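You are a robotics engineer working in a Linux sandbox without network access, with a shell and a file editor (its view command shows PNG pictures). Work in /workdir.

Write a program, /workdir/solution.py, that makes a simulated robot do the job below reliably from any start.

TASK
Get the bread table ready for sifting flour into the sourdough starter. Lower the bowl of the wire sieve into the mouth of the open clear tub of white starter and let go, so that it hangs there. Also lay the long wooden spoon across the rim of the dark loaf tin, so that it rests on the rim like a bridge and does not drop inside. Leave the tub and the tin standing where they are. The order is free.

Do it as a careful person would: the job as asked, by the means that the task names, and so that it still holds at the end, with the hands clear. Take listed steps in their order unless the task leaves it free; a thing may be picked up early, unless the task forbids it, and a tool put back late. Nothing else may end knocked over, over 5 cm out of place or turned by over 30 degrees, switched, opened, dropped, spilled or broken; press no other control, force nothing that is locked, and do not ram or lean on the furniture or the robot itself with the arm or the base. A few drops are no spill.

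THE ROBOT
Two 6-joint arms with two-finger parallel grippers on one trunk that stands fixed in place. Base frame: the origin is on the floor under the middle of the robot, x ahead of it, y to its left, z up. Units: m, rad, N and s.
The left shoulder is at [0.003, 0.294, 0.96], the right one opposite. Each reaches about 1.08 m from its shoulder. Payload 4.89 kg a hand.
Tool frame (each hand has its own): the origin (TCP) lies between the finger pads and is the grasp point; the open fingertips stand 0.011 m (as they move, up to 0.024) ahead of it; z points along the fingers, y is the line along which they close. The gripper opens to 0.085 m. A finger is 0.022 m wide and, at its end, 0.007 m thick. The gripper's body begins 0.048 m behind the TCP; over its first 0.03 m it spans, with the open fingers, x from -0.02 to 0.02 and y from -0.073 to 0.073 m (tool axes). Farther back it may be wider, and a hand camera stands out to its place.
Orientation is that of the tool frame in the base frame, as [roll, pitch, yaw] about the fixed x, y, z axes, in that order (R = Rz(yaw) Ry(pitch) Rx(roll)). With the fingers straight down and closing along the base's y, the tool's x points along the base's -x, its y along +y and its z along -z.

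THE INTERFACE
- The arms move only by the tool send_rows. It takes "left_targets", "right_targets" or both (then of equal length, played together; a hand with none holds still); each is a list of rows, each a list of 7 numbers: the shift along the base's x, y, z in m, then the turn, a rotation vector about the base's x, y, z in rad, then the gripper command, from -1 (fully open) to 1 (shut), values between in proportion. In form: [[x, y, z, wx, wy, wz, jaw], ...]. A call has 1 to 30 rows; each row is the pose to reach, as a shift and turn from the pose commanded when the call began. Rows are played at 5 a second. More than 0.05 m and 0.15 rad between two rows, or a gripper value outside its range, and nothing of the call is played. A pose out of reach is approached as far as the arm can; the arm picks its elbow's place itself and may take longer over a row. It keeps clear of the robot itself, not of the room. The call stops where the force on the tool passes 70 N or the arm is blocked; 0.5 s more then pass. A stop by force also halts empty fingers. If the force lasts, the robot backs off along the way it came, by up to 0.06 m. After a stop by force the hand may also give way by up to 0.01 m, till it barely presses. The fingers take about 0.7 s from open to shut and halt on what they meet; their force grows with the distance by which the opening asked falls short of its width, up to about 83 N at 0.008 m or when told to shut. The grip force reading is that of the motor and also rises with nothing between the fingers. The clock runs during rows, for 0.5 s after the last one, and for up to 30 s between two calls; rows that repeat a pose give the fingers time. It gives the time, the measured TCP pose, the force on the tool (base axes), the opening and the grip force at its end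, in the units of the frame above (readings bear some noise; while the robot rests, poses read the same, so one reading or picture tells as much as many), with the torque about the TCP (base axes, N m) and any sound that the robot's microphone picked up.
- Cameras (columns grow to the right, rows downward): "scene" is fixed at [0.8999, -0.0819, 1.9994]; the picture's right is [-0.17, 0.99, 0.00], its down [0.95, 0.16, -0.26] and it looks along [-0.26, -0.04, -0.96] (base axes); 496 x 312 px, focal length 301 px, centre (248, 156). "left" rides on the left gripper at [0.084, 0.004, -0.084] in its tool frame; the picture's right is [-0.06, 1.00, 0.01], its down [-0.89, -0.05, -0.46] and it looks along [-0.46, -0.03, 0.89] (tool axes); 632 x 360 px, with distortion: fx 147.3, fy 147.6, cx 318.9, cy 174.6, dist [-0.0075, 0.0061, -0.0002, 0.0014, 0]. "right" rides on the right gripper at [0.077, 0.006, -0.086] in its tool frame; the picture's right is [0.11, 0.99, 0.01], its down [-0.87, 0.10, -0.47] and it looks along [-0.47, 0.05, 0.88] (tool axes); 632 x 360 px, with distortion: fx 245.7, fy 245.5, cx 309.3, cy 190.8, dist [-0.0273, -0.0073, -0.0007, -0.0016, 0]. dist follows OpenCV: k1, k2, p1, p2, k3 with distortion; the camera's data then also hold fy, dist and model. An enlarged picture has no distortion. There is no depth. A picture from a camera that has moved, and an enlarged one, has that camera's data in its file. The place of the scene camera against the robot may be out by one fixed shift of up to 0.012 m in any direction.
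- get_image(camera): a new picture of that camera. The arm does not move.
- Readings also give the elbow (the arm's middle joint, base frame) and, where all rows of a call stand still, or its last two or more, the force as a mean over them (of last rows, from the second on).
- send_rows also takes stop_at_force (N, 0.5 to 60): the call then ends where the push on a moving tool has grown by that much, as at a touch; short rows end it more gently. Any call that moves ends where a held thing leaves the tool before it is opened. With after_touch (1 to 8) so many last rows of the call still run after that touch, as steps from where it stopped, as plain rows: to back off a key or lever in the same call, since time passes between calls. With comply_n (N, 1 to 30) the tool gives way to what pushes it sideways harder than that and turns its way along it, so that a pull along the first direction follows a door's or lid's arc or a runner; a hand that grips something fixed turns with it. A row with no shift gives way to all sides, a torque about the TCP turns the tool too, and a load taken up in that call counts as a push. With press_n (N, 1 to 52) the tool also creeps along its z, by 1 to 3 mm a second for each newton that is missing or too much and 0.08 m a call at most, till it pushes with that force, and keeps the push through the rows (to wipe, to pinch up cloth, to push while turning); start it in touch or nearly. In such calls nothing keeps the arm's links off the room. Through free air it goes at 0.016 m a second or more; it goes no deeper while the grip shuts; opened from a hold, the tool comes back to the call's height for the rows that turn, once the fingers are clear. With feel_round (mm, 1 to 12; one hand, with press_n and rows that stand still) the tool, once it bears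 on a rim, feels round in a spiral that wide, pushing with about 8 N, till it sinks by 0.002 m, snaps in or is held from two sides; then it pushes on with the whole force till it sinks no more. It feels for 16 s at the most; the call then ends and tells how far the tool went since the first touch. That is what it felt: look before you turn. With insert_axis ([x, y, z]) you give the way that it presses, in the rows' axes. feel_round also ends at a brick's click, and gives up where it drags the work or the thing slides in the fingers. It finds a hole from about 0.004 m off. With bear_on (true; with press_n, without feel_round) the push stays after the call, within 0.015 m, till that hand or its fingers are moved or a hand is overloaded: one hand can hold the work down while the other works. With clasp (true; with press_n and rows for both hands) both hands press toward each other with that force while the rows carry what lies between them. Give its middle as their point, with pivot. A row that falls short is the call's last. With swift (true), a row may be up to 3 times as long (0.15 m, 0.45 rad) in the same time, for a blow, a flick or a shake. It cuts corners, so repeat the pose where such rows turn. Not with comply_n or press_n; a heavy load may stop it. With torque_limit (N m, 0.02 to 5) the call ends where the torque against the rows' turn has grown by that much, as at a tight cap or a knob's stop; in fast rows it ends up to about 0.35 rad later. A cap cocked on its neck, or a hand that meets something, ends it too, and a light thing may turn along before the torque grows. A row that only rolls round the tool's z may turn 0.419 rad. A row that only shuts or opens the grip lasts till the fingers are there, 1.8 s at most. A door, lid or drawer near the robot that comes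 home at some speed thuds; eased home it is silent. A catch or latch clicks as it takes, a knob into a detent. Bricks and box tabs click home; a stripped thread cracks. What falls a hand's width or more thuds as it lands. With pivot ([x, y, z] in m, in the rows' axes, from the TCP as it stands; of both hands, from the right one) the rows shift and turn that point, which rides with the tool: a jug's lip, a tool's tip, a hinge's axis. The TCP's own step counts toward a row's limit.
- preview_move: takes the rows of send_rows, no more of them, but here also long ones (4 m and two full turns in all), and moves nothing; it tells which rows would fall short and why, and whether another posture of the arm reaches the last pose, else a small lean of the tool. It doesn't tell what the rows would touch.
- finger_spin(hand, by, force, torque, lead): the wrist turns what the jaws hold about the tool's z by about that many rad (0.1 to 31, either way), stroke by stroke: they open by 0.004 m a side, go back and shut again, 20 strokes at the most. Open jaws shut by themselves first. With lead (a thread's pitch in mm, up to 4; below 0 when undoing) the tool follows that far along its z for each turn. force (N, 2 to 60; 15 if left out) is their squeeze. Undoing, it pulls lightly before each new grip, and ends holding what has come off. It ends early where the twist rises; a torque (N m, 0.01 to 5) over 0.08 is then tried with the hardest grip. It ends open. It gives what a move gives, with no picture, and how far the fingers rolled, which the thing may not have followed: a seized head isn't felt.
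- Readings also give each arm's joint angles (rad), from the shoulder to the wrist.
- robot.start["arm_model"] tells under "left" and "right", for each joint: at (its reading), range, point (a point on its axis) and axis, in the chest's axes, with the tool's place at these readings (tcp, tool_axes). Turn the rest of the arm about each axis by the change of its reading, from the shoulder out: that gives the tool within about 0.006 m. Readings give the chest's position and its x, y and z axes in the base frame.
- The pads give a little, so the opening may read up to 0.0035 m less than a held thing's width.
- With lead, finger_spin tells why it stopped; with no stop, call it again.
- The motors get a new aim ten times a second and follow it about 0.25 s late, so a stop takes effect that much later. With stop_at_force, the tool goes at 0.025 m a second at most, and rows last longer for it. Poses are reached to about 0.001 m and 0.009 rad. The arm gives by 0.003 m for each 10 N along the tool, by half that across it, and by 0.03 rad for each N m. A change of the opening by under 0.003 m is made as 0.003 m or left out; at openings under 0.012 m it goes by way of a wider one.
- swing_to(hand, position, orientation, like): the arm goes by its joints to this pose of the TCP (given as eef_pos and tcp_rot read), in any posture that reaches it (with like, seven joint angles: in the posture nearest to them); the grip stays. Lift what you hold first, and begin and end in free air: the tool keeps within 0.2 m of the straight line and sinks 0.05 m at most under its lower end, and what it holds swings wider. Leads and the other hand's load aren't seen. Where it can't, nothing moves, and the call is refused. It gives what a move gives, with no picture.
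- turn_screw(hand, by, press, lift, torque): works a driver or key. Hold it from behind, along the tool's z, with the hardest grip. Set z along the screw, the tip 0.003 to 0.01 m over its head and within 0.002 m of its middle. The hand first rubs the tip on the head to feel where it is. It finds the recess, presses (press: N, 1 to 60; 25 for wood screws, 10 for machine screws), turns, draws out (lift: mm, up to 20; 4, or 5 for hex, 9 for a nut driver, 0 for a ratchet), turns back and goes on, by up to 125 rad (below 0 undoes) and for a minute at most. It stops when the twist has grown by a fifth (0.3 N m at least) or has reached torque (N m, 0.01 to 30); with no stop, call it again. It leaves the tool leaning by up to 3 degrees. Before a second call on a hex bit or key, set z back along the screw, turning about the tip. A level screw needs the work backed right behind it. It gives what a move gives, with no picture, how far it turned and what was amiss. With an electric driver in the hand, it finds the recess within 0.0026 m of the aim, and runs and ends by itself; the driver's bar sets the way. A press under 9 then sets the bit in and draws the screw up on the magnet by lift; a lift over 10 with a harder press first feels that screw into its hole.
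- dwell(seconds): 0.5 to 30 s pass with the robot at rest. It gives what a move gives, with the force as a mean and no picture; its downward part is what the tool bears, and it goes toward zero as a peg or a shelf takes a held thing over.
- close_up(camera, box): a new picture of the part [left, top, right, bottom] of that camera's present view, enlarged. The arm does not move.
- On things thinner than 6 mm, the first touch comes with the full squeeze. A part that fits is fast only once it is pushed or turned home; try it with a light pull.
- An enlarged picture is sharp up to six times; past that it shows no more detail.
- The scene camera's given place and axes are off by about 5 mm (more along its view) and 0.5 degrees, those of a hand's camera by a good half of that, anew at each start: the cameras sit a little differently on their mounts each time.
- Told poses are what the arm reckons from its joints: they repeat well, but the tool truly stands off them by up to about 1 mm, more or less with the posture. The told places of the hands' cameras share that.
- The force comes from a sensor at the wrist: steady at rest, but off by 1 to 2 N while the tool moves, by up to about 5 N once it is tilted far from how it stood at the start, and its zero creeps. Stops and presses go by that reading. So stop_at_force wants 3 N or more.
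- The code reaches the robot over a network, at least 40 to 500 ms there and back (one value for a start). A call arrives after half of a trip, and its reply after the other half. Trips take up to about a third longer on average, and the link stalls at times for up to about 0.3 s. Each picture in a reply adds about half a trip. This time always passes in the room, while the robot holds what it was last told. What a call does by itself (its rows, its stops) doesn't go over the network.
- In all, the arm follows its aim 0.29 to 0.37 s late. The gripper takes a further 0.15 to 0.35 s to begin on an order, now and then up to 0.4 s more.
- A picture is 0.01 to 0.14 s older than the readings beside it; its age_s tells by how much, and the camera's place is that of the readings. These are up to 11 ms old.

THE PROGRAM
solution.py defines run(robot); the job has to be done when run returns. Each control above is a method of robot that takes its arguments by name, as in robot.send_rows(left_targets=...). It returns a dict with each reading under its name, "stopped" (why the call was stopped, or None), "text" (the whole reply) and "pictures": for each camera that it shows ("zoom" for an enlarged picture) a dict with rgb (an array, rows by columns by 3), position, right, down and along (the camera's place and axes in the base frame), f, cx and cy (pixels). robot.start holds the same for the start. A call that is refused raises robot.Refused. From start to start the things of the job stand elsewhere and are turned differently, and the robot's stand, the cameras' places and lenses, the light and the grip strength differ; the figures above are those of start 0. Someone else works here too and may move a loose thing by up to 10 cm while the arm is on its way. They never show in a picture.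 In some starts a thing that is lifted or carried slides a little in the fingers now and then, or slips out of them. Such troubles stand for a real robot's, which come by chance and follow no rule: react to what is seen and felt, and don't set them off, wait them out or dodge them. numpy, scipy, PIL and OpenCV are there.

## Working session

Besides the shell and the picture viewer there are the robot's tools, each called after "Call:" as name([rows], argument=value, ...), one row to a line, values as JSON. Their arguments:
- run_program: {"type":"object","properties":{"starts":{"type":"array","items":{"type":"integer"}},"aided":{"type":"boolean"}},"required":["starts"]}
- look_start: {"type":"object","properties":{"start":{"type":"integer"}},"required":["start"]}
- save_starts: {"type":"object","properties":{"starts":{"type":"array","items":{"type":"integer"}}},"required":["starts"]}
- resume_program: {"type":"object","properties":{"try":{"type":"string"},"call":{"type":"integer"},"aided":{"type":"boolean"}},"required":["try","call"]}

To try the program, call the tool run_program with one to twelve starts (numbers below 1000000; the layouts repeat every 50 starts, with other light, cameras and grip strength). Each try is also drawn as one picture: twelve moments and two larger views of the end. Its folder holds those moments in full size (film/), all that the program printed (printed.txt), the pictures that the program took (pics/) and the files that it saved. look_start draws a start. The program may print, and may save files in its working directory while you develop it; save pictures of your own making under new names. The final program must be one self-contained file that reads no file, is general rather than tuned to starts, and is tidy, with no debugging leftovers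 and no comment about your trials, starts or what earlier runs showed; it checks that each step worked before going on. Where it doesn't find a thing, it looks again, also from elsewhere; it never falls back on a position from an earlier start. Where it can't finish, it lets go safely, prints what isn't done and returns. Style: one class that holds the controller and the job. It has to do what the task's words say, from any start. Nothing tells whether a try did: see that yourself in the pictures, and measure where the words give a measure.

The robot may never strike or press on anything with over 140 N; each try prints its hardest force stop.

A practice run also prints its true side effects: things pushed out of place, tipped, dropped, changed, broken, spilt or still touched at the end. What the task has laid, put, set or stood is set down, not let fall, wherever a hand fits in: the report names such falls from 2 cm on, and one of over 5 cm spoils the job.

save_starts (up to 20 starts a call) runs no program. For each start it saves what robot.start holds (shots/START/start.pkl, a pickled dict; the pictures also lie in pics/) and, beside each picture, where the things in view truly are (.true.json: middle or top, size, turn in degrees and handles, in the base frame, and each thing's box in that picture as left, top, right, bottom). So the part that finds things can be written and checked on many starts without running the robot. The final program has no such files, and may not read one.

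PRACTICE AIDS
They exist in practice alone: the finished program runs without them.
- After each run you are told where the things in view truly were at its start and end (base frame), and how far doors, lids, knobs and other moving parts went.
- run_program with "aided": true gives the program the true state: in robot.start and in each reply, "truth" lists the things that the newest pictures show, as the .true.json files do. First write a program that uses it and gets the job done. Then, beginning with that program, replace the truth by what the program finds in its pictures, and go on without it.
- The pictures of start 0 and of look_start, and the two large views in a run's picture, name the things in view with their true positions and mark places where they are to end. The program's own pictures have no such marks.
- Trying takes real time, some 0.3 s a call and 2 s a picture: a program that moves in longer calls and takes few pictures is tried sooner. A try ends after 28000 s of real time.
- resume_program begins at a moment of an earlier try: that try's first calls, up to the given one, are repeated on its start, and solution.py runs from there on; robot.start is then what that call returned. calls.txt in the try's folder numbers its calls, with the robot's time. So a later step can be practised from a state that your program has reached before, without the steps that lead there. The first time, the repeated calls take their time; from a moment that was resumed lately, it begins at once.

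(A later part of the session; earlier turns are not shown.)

```bash
cd /workdir && sed -n 520,1013p solution.py
```

```text
    """The least gap between the balls and upright poles that end at the given points."""
    apart = balls[:, None, :3] - poles
    apart[..., 2] = np.maximum(apart[..., 2], 0)
    return (np.linalg.norm(apart, axis=2).min(axis=1) - balls[:, 3]).min()


# ---------------------------------------------------------------- controller and job

class BreadTable:
    """One hand works at a time. A step that didn't work raises RuntimeError and is tried anew."""

    def __init__(self, robot):
        self.robot = robot
        self.setbacks = (RuntimeError, robot.Refused, np.linalg.LinAlgError, cv2.error)
        self.readings = dict(robot.start)
        self.arms = {hand: {key: np.array(value, float) for key, value in
                            [*robot.start["arm_model"][hand].items(), ("chest", robot.start["chest position"])]}
                     for hand in ("left", "right")}
        self.first_tools = {hand: self.tool(hand) for hand in self.arms}
        self.first_views = {camera: self.view(camera, picture) for camera, picture in robot.start["pictures"].items()}
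        self.table = 0.0  # its height, once surveyed
        self.hand = "right"
        self.opening = FULLY_OPEN
        self.things = {}  # where each thing was last seen
        self.measured = set()  # those that a hand camera has measured
        self.clutter = None  # where other things stand, as a mask on the scene camera's picture
        self.sure = 1.0  # share of its outline that a thing has to show just before it is taken
        self.failed = Counter()  # choices that were part of a plan that went wrong

    # ------------------------------------------------------------ moving

    def tool(self, hand=None):
        hand = hand or self.hand
        return Pose(np.array(self.readings[f"{hand}_eef_pos"]),
                    Rotation.from_euler("xyz", self.readings[f"{hand}_tcp_rot"]).as_matrix())

    def joints(self, hand):
        return np.array(self.readings[f"{hand}_joint angles"])

    def width(self, hand=None):
        return self.readings[f"{hand or self.hand}_width"]

    def play(self, poses, **options):
        """Sends the poses as rows; gives the reason for a stop, or None."""
        for first in range(0, len(poses), 22):
            start, jaw = self.tool(), 1 - 2 * self.opening / FULLY_OPEN
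            rows = [np.r_[pose.p - start.p, turn_between(start.R, pose.R), jaw].tolist()
                    for pose in poses[first:first + 22]]
            self.readings.update(self.robot.send_rows(**{f"{self.hand}_targets": rows}, **options))
            if self.readings["stopped"]:
                return self.readings["stopped"]
        return None

    def follow(self, poses):
        stopped = self.play(poses)
        if stopped or distance(self.tool(), poses[-1]) > 0.01 or angle_between(self.tool(), poses[-1]) > 0.06:
            raise RuntimeError(stopped or f"the {self.hand} hand fell short of its goal")

    def move(self, goal):
        self.follow(path(self.tool(), goal))

    def feel(self, goal):
        """Goes slowly toward the goal until it touches; tells whether it did."""
        return bool(self.play(path(self.tool(), goal, pace=0.0035), stop_at_force=4))

    def grip(self, opening):
        self.opening = opening
        self.play([self.tool()])

    def holds(self, job):
        return job.widths[0] < self.width() < job.widths[1]

    def poles(self, without=None):
        """The tops of what has to be kept clear of: the things, and the front of the robot's trunk."""
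        trunk = self.arms[self.hand]["chest"] + np.linspace([0.17, -0.55, 0], [0.17, 0.55, 0], 40)
        return np.vstack([trunk] + [placed(pose, OUTLINES[name].points[::3])
                                    for name, pose in self.things.items() if name != without])

    def rehearse(self, hand, joints, poses, balls, poles, gap, spare=0.1):
        """The joint angles after the poses, or None if the arm can't follow them and keep the gap."""
        arm = self.arms[hand]
        for pose in poses:
            joints = solve(arm, joints, pose, spare)
            if joints is None or clearance(np.r_[placed_balls(pose, balls), arm_balls(arm, joints)], poles) < gap:
                return None
        return joints

    def route(self, hand, joints, start, goal, balls, poles, ahead=False):
        """The legs of a free way up, across and down to the goal, or None.

        A way that is planned ahead needs more room, since its ends will still be corrected.
        """
        heights, room, spare = (np.add(CRUISE, 0.02), 0.008, 0.22) if ahead else (CRUISE + (0.11,), 0, 0.1)
        bottoms = [min(placed_balls(end, balls) @ [0, 0, 1, -1]) for end in (start, goal)]
        lifts = [np.maximum(self.table + height - np.array(bottoms), 0) for height in heights]
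        for stops, long_way in product(crossings(start, goal, lifts, self.arms[hand]["point"][0]), (False, True)):
            legs, posture = [], joints
            for a, b, gap in zip((start, *stops), (*stops, goal), (-np.inf, 0.02, 0.02, 0.02, -0.003)):
                if posture is not None and (distance(a, b) > 1e-4 or angle_between(a, b) > 1e-3):
                    legs.append(path(a, b, long_way=long_way))
                    posture = self.rehearse(hand, posture, legs[-1], balls, poles, gap + room, spare)
            if posture is not None:
                return legs
        return None

    def travel(self, goal, balls=HAND_BALLS):
        legs = self.route(self.hand, self.joints(self.hand), self.tool(), goal, balls, self.poles())
        if legs is None:
            raise RuntimeError(f"the {self.hand} hand finds no free way")
        for leg in legs:
            self.follow(leg)

    def park(self):
        """Takes the hand aside, out of the scene camera's view and the other arm's way."""
        side, height = self.arms[self.hand]["point"][0, 1], self.first_tools[self.hand].p[2]
        aside = Pose(np.array([0.3, side, height]), downward(0))
        if distance(self.tool(), aside) > 0.02:
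            self.travel(aside)

    def use(self, hand):
        if hand != self.hand:
            self.park()
            self.hand = hand

    def reach(self, hand, poses):
        """The joint angles at the last pose if all are well within the arm's reach, or None."""
        joints = self.arms[hand]["at"]
        for pose in poses:
            joints = solve(self.arms[hand], joints, pose, spare=0.38)
            if joints is None:
                break
        return joints

    # ------------------------------------------------------------ looking

    def view(self, camera, picture=None):
        """The view in a picture just taken by the camera, or else in a new one."""
        view = make_view(picture or self.robot.get_image(camera=camera)["pictures"][camera])
        if camera in self.arms:
            hide_gripper(view, self.tool(camera), self.width(camera))
        return view

    def close_ups(self, camera, points, tiles=(1, 1)):
        """Enlarged views that together show the points."""
        if camera in self.arms:
            points = placed(compose(self.first_tools[camera], inverse(self.tool(camera))), points)
        pixels = project(self.first_views[camera], points)[0]
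        size = np.array(self.first_views[camera].free.shape[::-1])
        low, high = np.clip(pixels.min(0), 0, size - 30), np.clip(pixels.max(0), 30, size)
        views = []
        for tile in np.ndindex(tiles):
            box = np.clip(low + (high - low) / tiles * np.add(tile, [[0], [1]]) + [[-5], [5]], 0, size)
            reply = self.robot.close_up(camera=camera, box=box.astype(int).ravel().tolist())
            views.append(self.view(camera, reply["pictures"]["zoom"]))
        return views

    def view_of(self, camera, name, pose, margin):
        points = placed(pose, OUTLINES[name].points)[:, None] + oval(margin, margin)[::30]
        return self.close_ups(camera, points.reshape(-1, 3))[0]

    def overview(self, camera):
        points = np.r_[WORK_MIDDLE, self.table + 0.05] + oval(WORK_RADIUS + 0.05, WORK_RADIUS + 0.05)
        return self.close_ups(camera, points, (2, 3) if camera == "scene" else (1, 1))

    def viewpoints(self, hands, point, away):
        """Pairs of poses from which a hand camera sees the point, as (cost, hand, one, other)."""
        for rank, hand in enumerate(hands):
            eye = placed(inverse(self.first_tools[hand]), self.first_views[hand].eye)
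            ahead = point - self.arms[hand]["point"][0]
            facing = level(np.arctan2(ahead[1], ahead[0]))
            for farther, spin, lean in product((0, 0.08), (0, -2.4, 2.4), np.arange(0, 0.95, 0.15)):
                axes = facing @ turn([0, -lean, 0]) @ downward(spin)
                sight = axes @ unit([-0.31, 0, 1])
                middle = Pose(point - (away + farther) * sight - axes @ eye, axes)
                cost = np.arccos(-sight[2]) + 0.5 * lean + 0.1 * abs(spin) + 4 * farther + 0.5 * rank
                yield cost, hand, shifted(middle, -0.075 * facing[:, 1]), shifted(middle, 0.075 * facing[:, 1])

    def view_from(self, hands, point, away):
        """Takes a hand camera to one of two places from which it sees the point; gives the other."""
        poles = self.poles()
        for _, hand, one, other in sorted(self.viewpoints(hands, point, away), key=itemgetter(0)):
            joints = self.reach(hand, [other, one])
            if (joints is not None
                    and self.rehearse(hand, joints, [one] + path(one, other), HAND_BALLS, poles, 0.03) is not None
                    and self.route(hand, self.joints(hand), self.tool(hand), one, HAND_BALLS, poles, True) is not None):
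                self.use(hand)
                self.travel(one)
                return other
        raise RuntimeError("no hand reaches a place to look from")

    def look_down(self, hand):
        """Takes the hand's camera high over its half of the working area."""
        self.view_from([hand], np.r_[WORK_MIDDLE, self.table] + [0, 0.15 if hand == "left" else -0.15, 0], 0.55)

    def spot(self, name, views):
        """Rough guesses at a thing's pose anywhere in the working area, the likeliest first."""
        for height in HEIGHTS[name]:
            middle = Pose(np.r_[WORK_MIDDLE, self.table + height], np.eye(3))
            for match in search(views, OUTLINES[name], middle, WORK_RADIUS, (0.89, 0.95, 1.02, 1.1),
                                cell=0.004, keep=2):
                yield match.pose

    def spot_all(self, views):
        return {name: next(self.spot(name, views)) for name in OUTLINES}

    def guesses(self, name, hands):
        """Where the thing was last seen, then where the scene camera sees it, then the hands from on high."""
        if name in self.things:
            yield self.things[name]
        self.park()
        yield from self.spot(name, self.overview("scene"))
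        for hand in hands:
            self.look_down(hand)
            yield from self.spot(name, self.overview(hand))

    def measure(self, name, guess, hands):
        """Looks at the guessed place from two sides and seeks the thing there."""
        other = self.view_from(hands, placed(guess, OUTLINES[name].points.mean(0) * [1, 1, 0]), 0.33)
        views = [self.view_of(self.hand, name, guess, 0.05)]
        self.move(other)
        views.append(self.view_of(self.hand, name, guess, 0.05))
        match = find(views, name, guess, (0, 0.04, 0.12) if name in self.measured else (0.04, 0.12))
        if name == "sieve":  # its ring also fits when the handle points elsewhere
            ring = match.pose._replace(R=level(yaw_of(match.pose)))
            turned = search(views, OUTLINES[name], ring, 0.01, [ring.size])[0].pose
            if angle_between(ring, turned) > 0.05:
                match = max(match, find(views, name, turned, (0.04,)), key=itemgetter(1))
        return match

    def locate(self, name, hands):
        """Follows up guess after guess until a hand camera sees the thing; tells whether one did."""
        for guess in self.guesses(name, hands):
            with suppress(RuntimeError):
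                pose, share = self.measure(name, guess, hands)
                if share > 0.5 and (distance(pose, guess) > 0.05 or abs(yaw_of(compose(inverse(guess), pose))) > 0.3):
                    pose, share = self.measure(name, pose, hands)
                if share > SEEN:
                    self.things[name] = pose
                    self.measured.add(name)
                    return True
        print(f"The {name} is nowhere to be seen.")
        return False

    def glance(self, camera, name, guess, radius, pinch=None):
        """Seeks a thing of known size near the guess in a single picture."""
        return find([self.view_of(camera, name, guess, radius + 0.02)], name, guess, (0, radius), pinch)

    def confirm(self, name, tolerance):
        """Tells whether the thing still lies before the hand, and if so corrects its pose."""
        known = self.things[name]
        pose, share = self.glance(self.hand, name, known, 0.015)
        if share < self.sure or distance(pose, known) > tolerance or angle_between(pose, known) > 0.15:
            return False
        self.things[name] = pose
        return True

    # ------------------------------------------------------------ planning

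    def seat(self, job, shift, yaw):
        """The thing's pose when it rests on the holder."""
        return compose(self.things[job.holder],
                       Pose(np.array([shift, 0, 0.006]), level(yaw), self.things[job.thing].size))

    def in_place(self, job):
        thing = self.things[job.thing]
        return any(distance(thing, seat) < 0.03 and angle_between(thing, seat) < 0.22
                   for seat in (self.seat(job, shift, yaw) for shift, yaw, _ in job.seats))

    @staticmethod
    def balls_of(job, pose):
        """Balls that cover the job's thing at the pose."""
        points = OUTLINES[job.thing].points[::5]
        return placed_balls(pose, np.r_[np.c_[points, np.full(len(points), 0.005)], [[0, 0, 0, job.belly]]])

    def crowding(self, balls):
        """A cost for coming low where something unknown stands."""
        low = balls[balls[:, 2] - balls[:, 3] < self.table + 0.15, :3]
        return 12 * sample(self.clutter, project(self.first_views["scene"], low)[0]).max(initial=0)

    def choices(self, job):
        """All ways to take and to seat the thing, as (cost, grip, seat, the choices made)."""
        thing = self.things[job.thing]
        later = [self.things[name].p[:2] for other in JOBS[JOBS.index(job) + 1:]
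                 for name in (other.thing, other.holder) if name in self.things]
        grips = []
        for (along, cost), yaw, lean in product(job.grips, job.sides, (0, -0.2, 0.2, -0.4, 0.4, -0.6, -0.8)):
            grip = Pose(np.array([along * thing.size, 0, 0.004]), downward(yaw, lean))
            cost += 1.5 * job.sides.index(yaw) + 3 * abs(lean) + 0.5 * lean
            cost += self.crowding(placed_balls(compose(thing, grip), HAND_BALLS))
            grips.append((cost, grip, [("along", along), ("side", yaw), ("lean", lean)]))
        for shift, yaw, seat_cost in job.seats:
            seat = self.seat(job, shift, yaw)
            balls = self.balls_of(job, seat)
            in_the_way = sum(max(0, 0.25 - np.linalg.norm(balls[:, :2] - place, axis=1).min()) for place in later)
            seat_cost += self.crowding(balls) + 30 * in_the_way + 0.3 * angle_between(thing, seat)
            for cost, grip, made in grips:
                cost += seat_cost + self.crowding(placed_balls(compose(seat, grip), HAND_BALLS))
                yield cost, grip, seat, made + [("seat", shift, yaw)]

    def approach(self, hand, grasp, poles):
        """The joint angles at the grasp if the hand has room there and a way to it, or None."""
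        joints = self.reach(hand, [raised(grasp, HOVER), grasp])
        if (joints is not None and clearance(placed_balls(grasp, HAND_BALLS), poles) > 0.005
                and self.route(hand, self.joints(hand), self.tool(hand), grasp, HAND_BALLS, poles, ahead=True)):
            return joints
        return None

    def carrying(self, job, hand, joints, grip, seat, poles):
        """A cost for a long way from the grasp to the seat; infinite if there is none."""
        grasp, rest = compose(self.things[job.thing], grip), compose(seat, grip)
        over = raised(rest, job.belly + 0.07)
        if clearance(placed_balls(rest, HAND_BALLS), poles) < 0.005 or self.reach(hand, [over, rest]) is None:
            return np.inf
        laden = np.r_[HAND_BALLS, self.balls_of(job, compose(inverse(rest), seat))]
        legs = self.route(hand, joints, grasp, over, laden, poles, ahead=True)
        if legs is None or self.route(hand, joints, grasp, rest, HAND_BALLS, poles, ahead=True) is None:
            return np.inf
        return 0.04 * max(0, sum(map(len, legs)) - 35)

    def plan(self, job):
        """The cheapest hand, grip and seat for which every move is free and within reach."""
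        poles = self.poles(without=job.thing)
        options = [(cost + 1.5 * rank + sum(self.failed[choice] for choice in (hand, *made)) / 2,
                    hand, grip, seat, (hand, *made))
                   for cost, grip, seat, made in self.choices(job) for rank, hand in enumerate(job.hands)]
        postures = {}  # at the grasp, for each choice of hand and grip
        best, least = None, np.inf
        for cost, hand, grip, seat, made in sorted(options, key=itemgetter(0)):
            if cost >= least:
                break
            taking = made[:-1]
            if taking not in postures:
                postures[taking] = self.approach(hand, compose(self.things[job.thing], grip), poles)
            if postures[taking] is not None:
                cost += self.carrying(job, hand, postures[taking], grip, seat, poles)
                if cost < least:
                    best, least = (hand, grip, seat, made), cost
        if best is None:
            raise RuntimeError(f"no hand can take the {job.thing} to the {job.holder}")
        return best

    # ------------------------------------------------------------ handling

    def straddle(self, job, grip):
        """Brings the open fingers round the handle; false if the thing has gone meanwhile."""
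        self.travel(raised(compose(self.things[job.thing], grip), HOVER))
        self.grip(job.opening)
        if not self.confirm(job.thing, tolerance=0.03):
            return False
        grasp = compose(self.things[job.thing], grip)
        self.move(raised(grasp, 0.05))
        if self.feel(grasp):
            self.move(raised(self.tool(), 0.0035))
        if not self.confirm(job.thing, tolerance=0.015):
            return False
        if distance(self.tool(), grasp) > 0.035:
            raise RuntimeError(f"something is in the way of the {job.thing}'s handle")
        return True

    def set_down(self, job, rest):
        """Lowers the held thing until it rests; where it catches too high, tries a little to each side."""
        height = job.belly + 0.03
        for offset in ((0, 0), (1, 0), (-1, 0), (0, 1), (0, -1)):
            aim = shifted(rest, 0.007 * level(yaw_of(rest)) @ [*offset, 0])
            self.move(raised(aim, height))
            if not self.feel(raised(aim, -0.03)) or not self.holds(job):
                raise RuntimeError(f"the {job.thing} was not felt to rest on the {job.holder}")
            short = self.tool().p[2] - rest.p[2]
            if short < 0.015:
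                return
            height = short + 0.025
        raise RuntimeError(f"the {job.thing} catches on something above the {job.holder}")

    def seen_hold(self, job, hold):
        """The held thing's pose in the tool frame, as the hand's camera sees it now."""
        if not self.holds(job):
            raise RuntimeError(f"the {job.thing} has slipped")
        pinch = inverse(hold).p[0] / hold.size
        pose, share = self.glance(self.hand, job.thing, compose(self.tool(), hold), 0.025, pinch)
        if share < self.sure - 0.2:
            raise RuntimeError(f"the {job.thing} doesn't lie in the fingers as it should")
        return compose(inverse(self.tool()), pose)

    def seen_seat(self, job, seat):
        """The seat as seen by the camera that also sees the held thing, so that its errors cancel."""
        before = self.things[job.holder]
        pose, share = self.glance(self.hand, job.holder, before, 0.12)
        if share > SEEN:
            self.things[job.holder] = pose
        return compose(self.things[job.holder], compose(inverse(before), seat))

    def put_back(self, origin, laden):
        """Lowers what the fingers hold until it touches, if possible where it was taken."""
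        with suppress(*self.setbacks):
            self.travel(raised(origin, HOVER), laden)
        self.feel(raised(self.tool(), self.table - self.tool().p[2] - 0.02))

    def deliver(self, job, seat):
        """Shuts the fingers, carries the thing to its seat and lowers it there, or else puts it back."""
        self.grip(0)
        if not self.holds(job):
            raise RuntimeError(f"the fingers missed the {job.thing}'s handle")
        origin, thing = self.tool(), self.things.pop(job.thing)
        hold = compose(inverse(origin), thing)
        laden = np.r_[HAND_BALLS, self.balls_of(job, hold)]
        try:
            self.move(raised(origin, HOVER))
            sagged = self.seen_hold(job, hold)
            laden = np.r_[laden, self.balls_of(job, sagged)]
            self.travel(raised(compose(seat, inverse(hold)), job.belly + 0.055 + distance(hold, sagged)), laden)
            hold = self.seen_hold(job, sagged)
            self.set_down(job, compose(self.seen_seat(job, seat), inverse(hold)))
        except self.setbacks:
            self.grip(0)
            if self.width() > SHUT:
                self.measured.discard(job.holder)
                self.put_back(origin, laden)
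            raise
        finally:
            if self.width() > SHUT:
                self.things[job.thing] = compose(self.tool(), hold)

    def transfer(self, job):
        hand, grip, seat, made = self.plan(job)
        self.use(hand)
        try:
            if self.straddle(job, grip):
                self.deliver(job, seat)
        except self.setbacks:
            self.failed.update(made)
            raise
        finally:
            self.grip(job.opening)
            self.play(path(self.tool(), raised(self.tool(), 0.06)))
            self.opening = FULLY_OPEN

    def achieve(self, job):
        """Works at the job until the thing is seen in its place; tells whether it is."""
        self.failed.clear()
        for attempt in range(ATTEMPTS + 1):
            self.sure = 0.86 - 0.07 * attempt  # a dim picture must not hold the job up for good
            try:
                if job.holder not in self.measured and not self.locate(job.holder, job.hands):
                    return False
                self.table = placed(self.things[job.holder], -HEIGHTS[job.holder][0] * UP)[2]
                if not self.locate(job.thing, job.hands):
                    return False
                if self.in_place(job):
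                    return True
                if self.things[job.thing].p[2] < self.table + job.belly - 0.06:
                    print(f"The {job.thing} lies upside down or off the table.")
                    return False
                if attempt < ATTEMPTS:
                    self.transfer(job)
            except self.setbacks as setback:
                print(f"Setback: {setback}")
        return False

    def lasts(self, job):
        """Tells whether the scene camera still sees the thing where it was left."""
        return self.glance("scene", job.thing, self.things[job.thing], 0.03).share > SEEN

    def survey(self):
        """Finds the table's height and notes roughly where everything stands."""
        levels = self.tool().p[2] - np.arange(0.25, 0.62, 0.01)
        self.table = np.median(levels)
        for hand in self.arms:
            self.hand = hand
            self.park()
        whole, tiles = self.view("scene"), self.overview("scene")
        views = [*map(self.first_views.get, self.arms), *map(self.view, self.arms)]
        for hand in self.arms:
            with suppress(RuntimeError):
                self.look_down(hand)
                views.append(self.view(hand))
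        self.table = table_height(self.spot_all(tiles), whole.eye, views, levels)
        self.things = self.spot_all(tiles)
        self.clutter = clutter_mask(whole, self.things, self.table)

    def run(self):
        done = []
        try:
            self.survey()
            for _ in range(2):  # the second round checks the first and makes up for it
                done = [job for job in JOBS if (job in done and self.lasts(job)) or self.achieve(job)]
                self.park()
        except self.setbacks as setback:
            print(f"Stopped: {setback}")
        for job in JOBS:
            print(f"{'Done' if job in done else 'NOT done'}: {job.words}.")


def run(robot):
    BreadTable(robot).run()
```

View /workdir/runs/030_start1005/film.png

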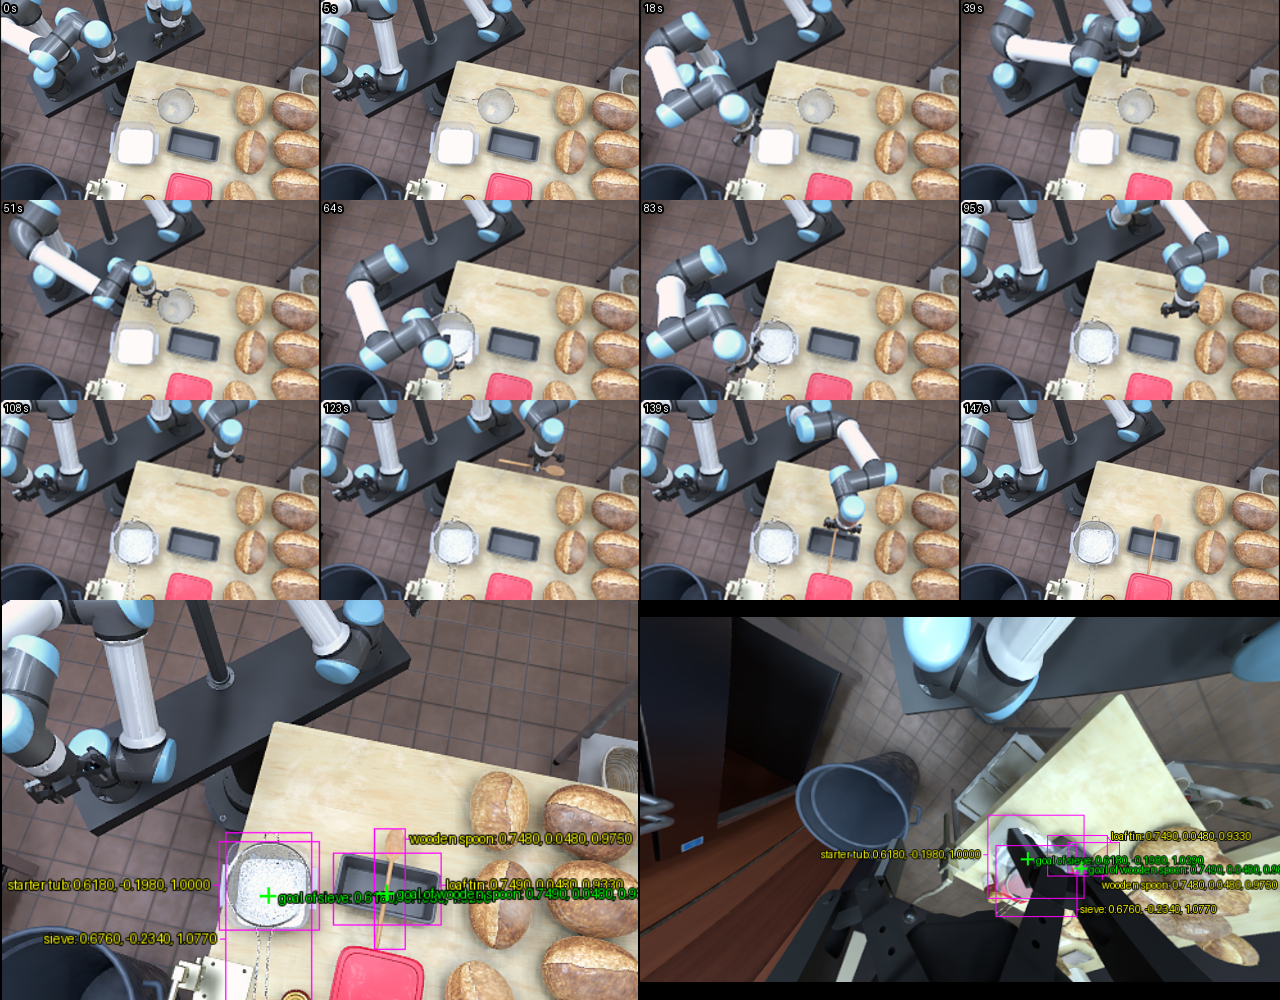

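Call:
run_program(starts=[2217,2318,2419,2520,2621,2722,2823,2924,3025,3126,3247,3349])

```text
start 2217: the program ran to its end; ended at 173 s after 108 calls; force stops 0; side effects: none; picture: runs/031_start2217/film.png
truly, at the start (base frame, m): sieve middle [0.558, 0.033, 0.947], turned -131.0 degrees; starter tub middle [0.758, -0.256, 1.0], turned -128.0 degrees; wooden spoon middle [0.439, 0.15, 0.907], turned -131.0 degrees; loaf tin middle [0.806, 0.065, 0.934], turned -131.0 degrees
truly, at the end (base frame, m): sieve middle [0.717, -0.309, 1.076], turned -129.0 degrees; starter tub middle [0.758, -0.256, 1.0], turned -128.0 degrees; wooden spoon middle [0.805, 0.069, 0.976], turned 139.0 degrees; loaf tin middle [0.806, 0.065, 0.934], turned -131.0 degrees
truly, parts that move: can opener crank turns from 0 (shut) to 360 (open) degrees: 0 at the start, 0 to 0 on the way, 0 at the end; can opener post slides from 0 (shut) to 208 (open) mm: -0 at the start, -0 to -0 on the way, -0 at the end
Done: the sieve hanging in the starter tub.
Done: the spoon lying across the loaf tin.

start 2318: the program ran to its end; ended at 149 s after 92 calls; force stops 0; side effects: none; picture: runs/031_start2318/film.png
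truly, at the start (base frame, m): sieve middle [0.603, 0.003, 0.872], turned -134.0 degrees; starter tub middle [0.709, -0.259, 0.92], turned 30.0 degrees; wooden spoon middle [0.478, 0.079, 0.835], turned -124.0 degrees; loaf tin middle [0.834, 0.02, 0.862], turned -134.0 degrees
truly, at the end (base frame, m): sieve middle [0.656, -0.292, 0.992], turned -149.0 degrees; starter tub middle [0.709, -0.259, 0.92], turned 30.0 degrees; wooden spoon middle [0.834, 0.021, 0.905], turned 136.0 degrees; loaf tin middle [0.834, 0.02, 0.862], turned -134.0 degrees
truly, parts that move: can opener crank turns from 0 (shut) to 360 (open) degrees: 0 at the start, 0 to 0 on the way, 0 at the end; can opener post slides from 0 (shut) to 192 (open) mm: -0 at the start, -0 to -0 on the way, -0 at the end
Done: the sieve hanging in the starter tub.
Done: the spoon lying across the loaf tin.

start 2419: the program ran to its end; ended at 183 s after 92 calls; force stops 0; side effects: none; picture: runs/031_start2419/film.png
truly, at the start (base frame, m): sieve middle [0.537, -0.057, 0.886], turned -141.0 degrees; starter tub middle [0.666, -0.374, 0.936], turned -84.0 degrees; wooden spoon middle [0.427, 0.037, 0.849], turned -149.0 degrees; loaf tin middle [0.77, -0.07, 0.876], turned -141.0 degrees; lid middle [0.643, 0.175, 0.93], turned -171.0 degrees
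truly, at the end (base frame, m): sieve middle [0.604, -0.381, 1.007], turned -174.0 degrees; starter tub middle [0.666, -0.374, 0.936], turned -84.0 degrees; wooden spoon middle [0.77, -0.068, 0.917], turned 128.0 degrees; loaf tin middle [0.771, -0.07, 0.876], turned -141.0 degrees
truly, parts that move: can opener crank turns from 0 (shut) to 360 (open) degrees: 0 at the start, 0 to 0 on the way, 0 at the end; can opener post slides from 0 (shut) to 194 (open) mm: -0 at the start, -0 to -0 on the way, -0 at the end
Done: the sieve hanging in the starter tub.
Done: the spoon lying across the loaf tin.

start 2520: the program ran to its end; ended at 175 s after 95 calls; force stops 0; side effects: none; picture: runs/031_start2520/film.png
truly, at the start (base frame, m): sieve middle [0.548, 0.067, 0.873], turned -134.0 degrees; starter tub middle [0.647, -0.219, 0.921], turned -78.0 degrees; wooden spoon middle [0.439, 0.215, 0.835], turned 60.0 degrees; loaf tin middle [0.776, 0.085, 0.86], turned -134.0 degrees
truly, at the end (base frame, m): sieve middle [0.659, -0.282, 0.991], turned -81.0 degrees; starter tub middle [0.648, -0.219, 0.921], turned -78.0 degrees; wooden spoon middle [0.774, 0.087, 0.897], turned 136.0 degrees; loaf tin middle [0.777, 0.085, 0.86], turned -134.0 degrees
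truly, parts that move: can opener crank turns from 0 (shut) to 360 (open) degrees: 0 at the start, 0 to 0 on the way, 0 at the end; can opener post slides from 0 (shut) to 190 (open) mm: -0 at the start, -0 to -0 on the way, -0 at the end
Done: the sieve hanging in the starter tub.
Done: the spoon lying across the loaf tin.

start 2621: the program ran to its end; ended at 144 s after 91 calls; force stops 0; side effects: none; picture: runs/031_start2621/film.png
truly, at the start (base frame, m): sieve middle [0.584, 0.016, 0.964], turned -129.0 degrees; starter tub middle [0.741, -0.249, 1.018], turned -159.0 degrees; wooden spoon middle [0.492, 0.207, 0.923], turned 49.0 degrees; loaf tin middle [0.838, 0.058, 0.952], turned -129.0 degrees
truly, at the end (base frame, m): sieve middle [0.677, -0.273, 1.097], turned -159.0 degrees; starter tub middle [0.741, -0.249, 1.018], turned -159.0 degrees; wooden spoon middle [0.836, 0.059, 0.996], turned 141.0 degrees; loaf tin middle [0.838, 0.058, 0.952], turned -129.0 degrees
truly, parts that move: can opener crank turns from 0 (shut) to 360 (open) degrees: 0 at the start, 0 to 0 on the way, 0 at the end; can opener post slides from 0 (shut) to 213 (open) mm: -0 at the start, -0 to -0 on the way, -0 at the end
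Done: the sieve hanging in the starter tub.
Done: the spoon lying across the loaf tin.

start 2722: the program ran to its end; ended at 142 s after 89 calls; force stops 0; side effects: none; picture: runs/031_start2722/film.png
truly, at the start (base frame, m): sieve middle [0.556, -0.088, 0.862], turned -141.0 degrees; starter tub middle [0.62, -0.352, 0.91], turned -56.0 degrees; wooden spoon middle [0.447, 0.08, 0.826], turned -146.0 degrees; loaf tin middle [0.785, -0.099, 0.853], turned -141.0 degrees; can opener crank middle [0.69, -0.622, 0.947], turned to 0.0 degrees (shut 0.0, open 360.0)
truly, at the end (base frame, m): sieve middle [0.569, -0.387, 0.981], turned -146.0 degrees; starter tub middle [0.62, -0.352, 0.91], turned -56.0 degrees; wooden spoon middle [0.786, -0.098, 0.896], turned 129.0 degrees; loaf tin middle [0.785, -0.099, 0.853], turned -141.0 degrees
truly, parts that move: can opener crank turns from 0 (shut) to 360 (open) degrees: 0 at the start, 0 to 0 on the way, 0 at the end; can opener post slides from 0 (shut) to 190 (open) mm: -0 at the start, -0 to -0 on the way, -0 at the end
Done: the sieve hanging in the starter tub.
Done: the spoon lying across the loaf tin.

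start 2823: the program ran to its end; ended at 138 s after 89 calls; force stops 0; side effects: none; picture: runs/031_start2823/film.png
truly, at the start (base frame, m): sieve middle [0.556, -0.045, 0.863], turned 42.0 degrees; starter tub middle [0.709, -0.211, 0.91], turned -130.0 degrees; wooden spoon middle [0.466, 0.071, 0.826], turned 49.0 degrees; loaf tin middle [0.753, 0.116, 0.85], turned -39.0 degrees
truly, at the end (base frame, m): sieve middle [0.757, -0.248, 0.98], turned -41.0 degrees; starter tub middle [0.709, -0.211, 0.91], turned -130.0 degrees; wooden spoon middle [0.751, 0.116, 0.886], turned -117.0 degrees; loaf tin middle [0.753, 0.116, 0.85], turned -39.0 degrees
truly, parts that move: can opener crank turns from 0 (shut) to 360 (open) degrees: 0 at the start, 0 to 0 on the way, 0 at the end; can opener post slides from 0 (shut) to 188 (open) mm: -0 at the start, -0 to -0 on the way, -0 at the end
Done: the sieve hanging in the starter tub.
Done: the spoon lying across the loaf tin.

start 2924: the program ran to its end; ended at 143 s after 92 calls; force stops 0; side effects: none; picture: runs/031_start2924/film.png
truly, at the start (base frame, m): sieve middle [0.486, -0.074, 0.848], turned -141.0 degrees; starter tub middle [0.565, -0.283, 0.895], turned -144.0 degrees; wooden spoon middle [0.437, 0.083, 0.811], turned -138.0 degrees; loaf tin middle [0.712, -0.086, 0.836], turned -141.0 degrees
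truly, at the end (base frame, m): sieve middle [0.516, -0.318, 0.964], turned -144.0 degrees; starter tub middle [0.565, -0.283, 0.895], turned -144.0 degrees; wooden spoon middle [0.713, -0.088, 0.874], turned -52.0 degrees; loaf tin middle [0.712, -0.086, 0.836], turned -141.0 degrees
truly, parts that move: can opener crank turns from 0 (shut) to 360 (open) degrees: 0 at the start, 0 to 0 on the way, 0 at the end; can opener post slides from 0 (shut) to 188 (open) mm: -0 at the start, -0 to -0 on the way, -0 at the end
Done: the sieve hanging in the starter tub.
Done: the spoon lying across the loaf tin.

start 3025: the program ran to its end; ended at 171 s after 93 calls; force stops 0; side effects: none; picture: runs/031_start3025/film.png
truly, at the start (base frame, m): sieve middle [0.585, -0.042, 0.935], turned -138.0 degrees; starter tub middle [0.667, -0.305, 0.988], turned -132.0 degrees; wooden spoon middle [0.488, 0.134, 0.895], turned 37.0 degrees; loaf tin middle [0.836, -0.039, 0.925], turned -138.0 degrees
truly, at the end (base frame, m): sieve middle [0.719, -0.35, 1.065], turned -42.0 degrees; starter tub middle [0.667, -0.305, 0.988], turned -132.0 degrees; wooden spoon middle [0.836, -0.038, 0.97], turned 132.0 degrees; loaf tin middle [0.836, -0.039, 0.925], turned -138.0 degrees
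truly, parts that move: can opener crank turns from 0 (shut) to 360 (open) degrees: 0 at the start, 0 to 0 on the way, 0 at the end; can opener post slides from 0 (shut) to 209 (open) mm: -0 at the start, -0 to -0 on the way, -0 at the end
Done: the sieve hanging in the starter tub.
Done: the spoon lying across the loaf tin.

start 3126: the program ran to its end; ended at 157 s after 92 calls; force stops 0; side effects: none; picture: runs/031_start3126/film.png
truly, at the start (base frame, m): sieve middle [0.582, -0.052, 0.866], turned -136.0 degrees; starter tub middle [0.676, -0.279, 0.915], turned 119.0 degrees; wooden spoon middle [0.551, 0.197, 0.829], turned -146.0 degrees; loaf tin middle [0.812, -0.043, 0.854], turned -136.0 degrees
truly, at the end (base frame, m): sieve middle [0.622, -0.31, 0.985], turned -151.0 degrees; starter tub middle [0.676, -0.279, 0.915], turned 119.0 degrees; wooden spoon middle [0.812, -0.042, 0.893], turned 134.0 degrees; loaf tin middle [0.812, -0.043, 0.854], turned -136.0 degrees
truly, parts that move: can opener crank turns from 0 (shut) to 360 (open) degrees: 0 at the start, 0 to 0 on the way, 0 at the end; can opener post slides from 0 (shut) to 191 (open) mm: -0 at the start, -0 to -0 on the way, -0 at the end
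Done: the sieve hanging in the starter tub.
Done: the spoon lying across the loaf tin.

start 3247: the program ran to its end; ended at 256 s after 128 calls; force stops 0; side effects: none; picture: runs/031_start3247/film.png
truly, at the start (base frame, m): sieve middle [0.792, 0.04, 0.863], turned 176.0 degrees; starter tub middle [0.704, -0.195, 0.911], turned -4.0 degrees; wooden spoon middle [0.813, 0.215, 0.826], turned 1.0 degrees; loaf tin middle [0.951, -0.123, 0.851], turned 176.0 degrees
truly, at the end (base frame, m): sieve middle [0.644, -0.19, 0.98], turned 176.0 degrees; starter tub middle [0.704, -0.195, 0.911], turned -4.0 degrees; wooden spoon middle [0.95, -0.12, 0.89], turned 85.0 degrees; loaf tin middle [0.951, -0.123, 0.851], turned 176.0 degrees; can opener crank middle [0.528, -0.447, 0.947], turned to 0.0 degrees (shut 0.0, open 360.0)
truly, parts that move: can opener crank turns from 0 (shut) to 360 (open) degrees: 0 at the start, 0 to 0 on the way, 0 at the end; can opener post slides from 0 (shut) to 189 (open) mm: -0 at the start, -0 to -0 on the way, -0 at the end
Done: the sieve hanging in the starter tub.
Done: the spoon lying across the loaf tin.

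start 3349: the program ran to its end; ended at 161 s after 94 calls; force stops 0; side effects: none; picture: runs/031_start3349/film.png
truly, at the start (base frame, m): sieve middle [0.605, 0.035, 0.882], turned -178.0 degrees; starter tub middle [0.531, -0.236, 0.931], turned -106.0 degrees; wooden spoon middle [0.665, 0.236, 0.845], turned -1.0 degrees; loaf tin middle [0.783, -0.113, 0.871], turned -178.0 degrees; can opener crank middle [0.424, -0.52, 0.968], turned to 0.0 degrees (shut 0.0, open 360.0); sugar pourer middle [0.652, -0.428, 0.906], turned 95.0 degrees
truly, at the end (base frame, m): sieve middle [0.471, -0.216, 1.002], turned 163.0 degrees; starter tub middle [0.531, -0.236, 0.931], turned -106.0 degrees; wooden spoon middle [0.783, -0.112, 0.912], turned 92.0 degrees; loaf tin middle [0.783, -0.113, 0.871], turned -178.0 degrees; can opener crank middle [0.424, -0.52, 0.968], turned to 0.0 degrees (shut 0.0, open 360.0)
truly, parts that move: can opener crank turns from 0 (shut) to 360 (open) degrees: 0 at the start, 0 to 0 on the way, 0 at the end; can opener post slides from 0 (shut) to 193 (open) mm: -0 at the start, -0 to -0 on the way, -0 at the end
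Done: the sieve hanging in the starter tub.
Done: the spoon lying across the loaf tin.
```

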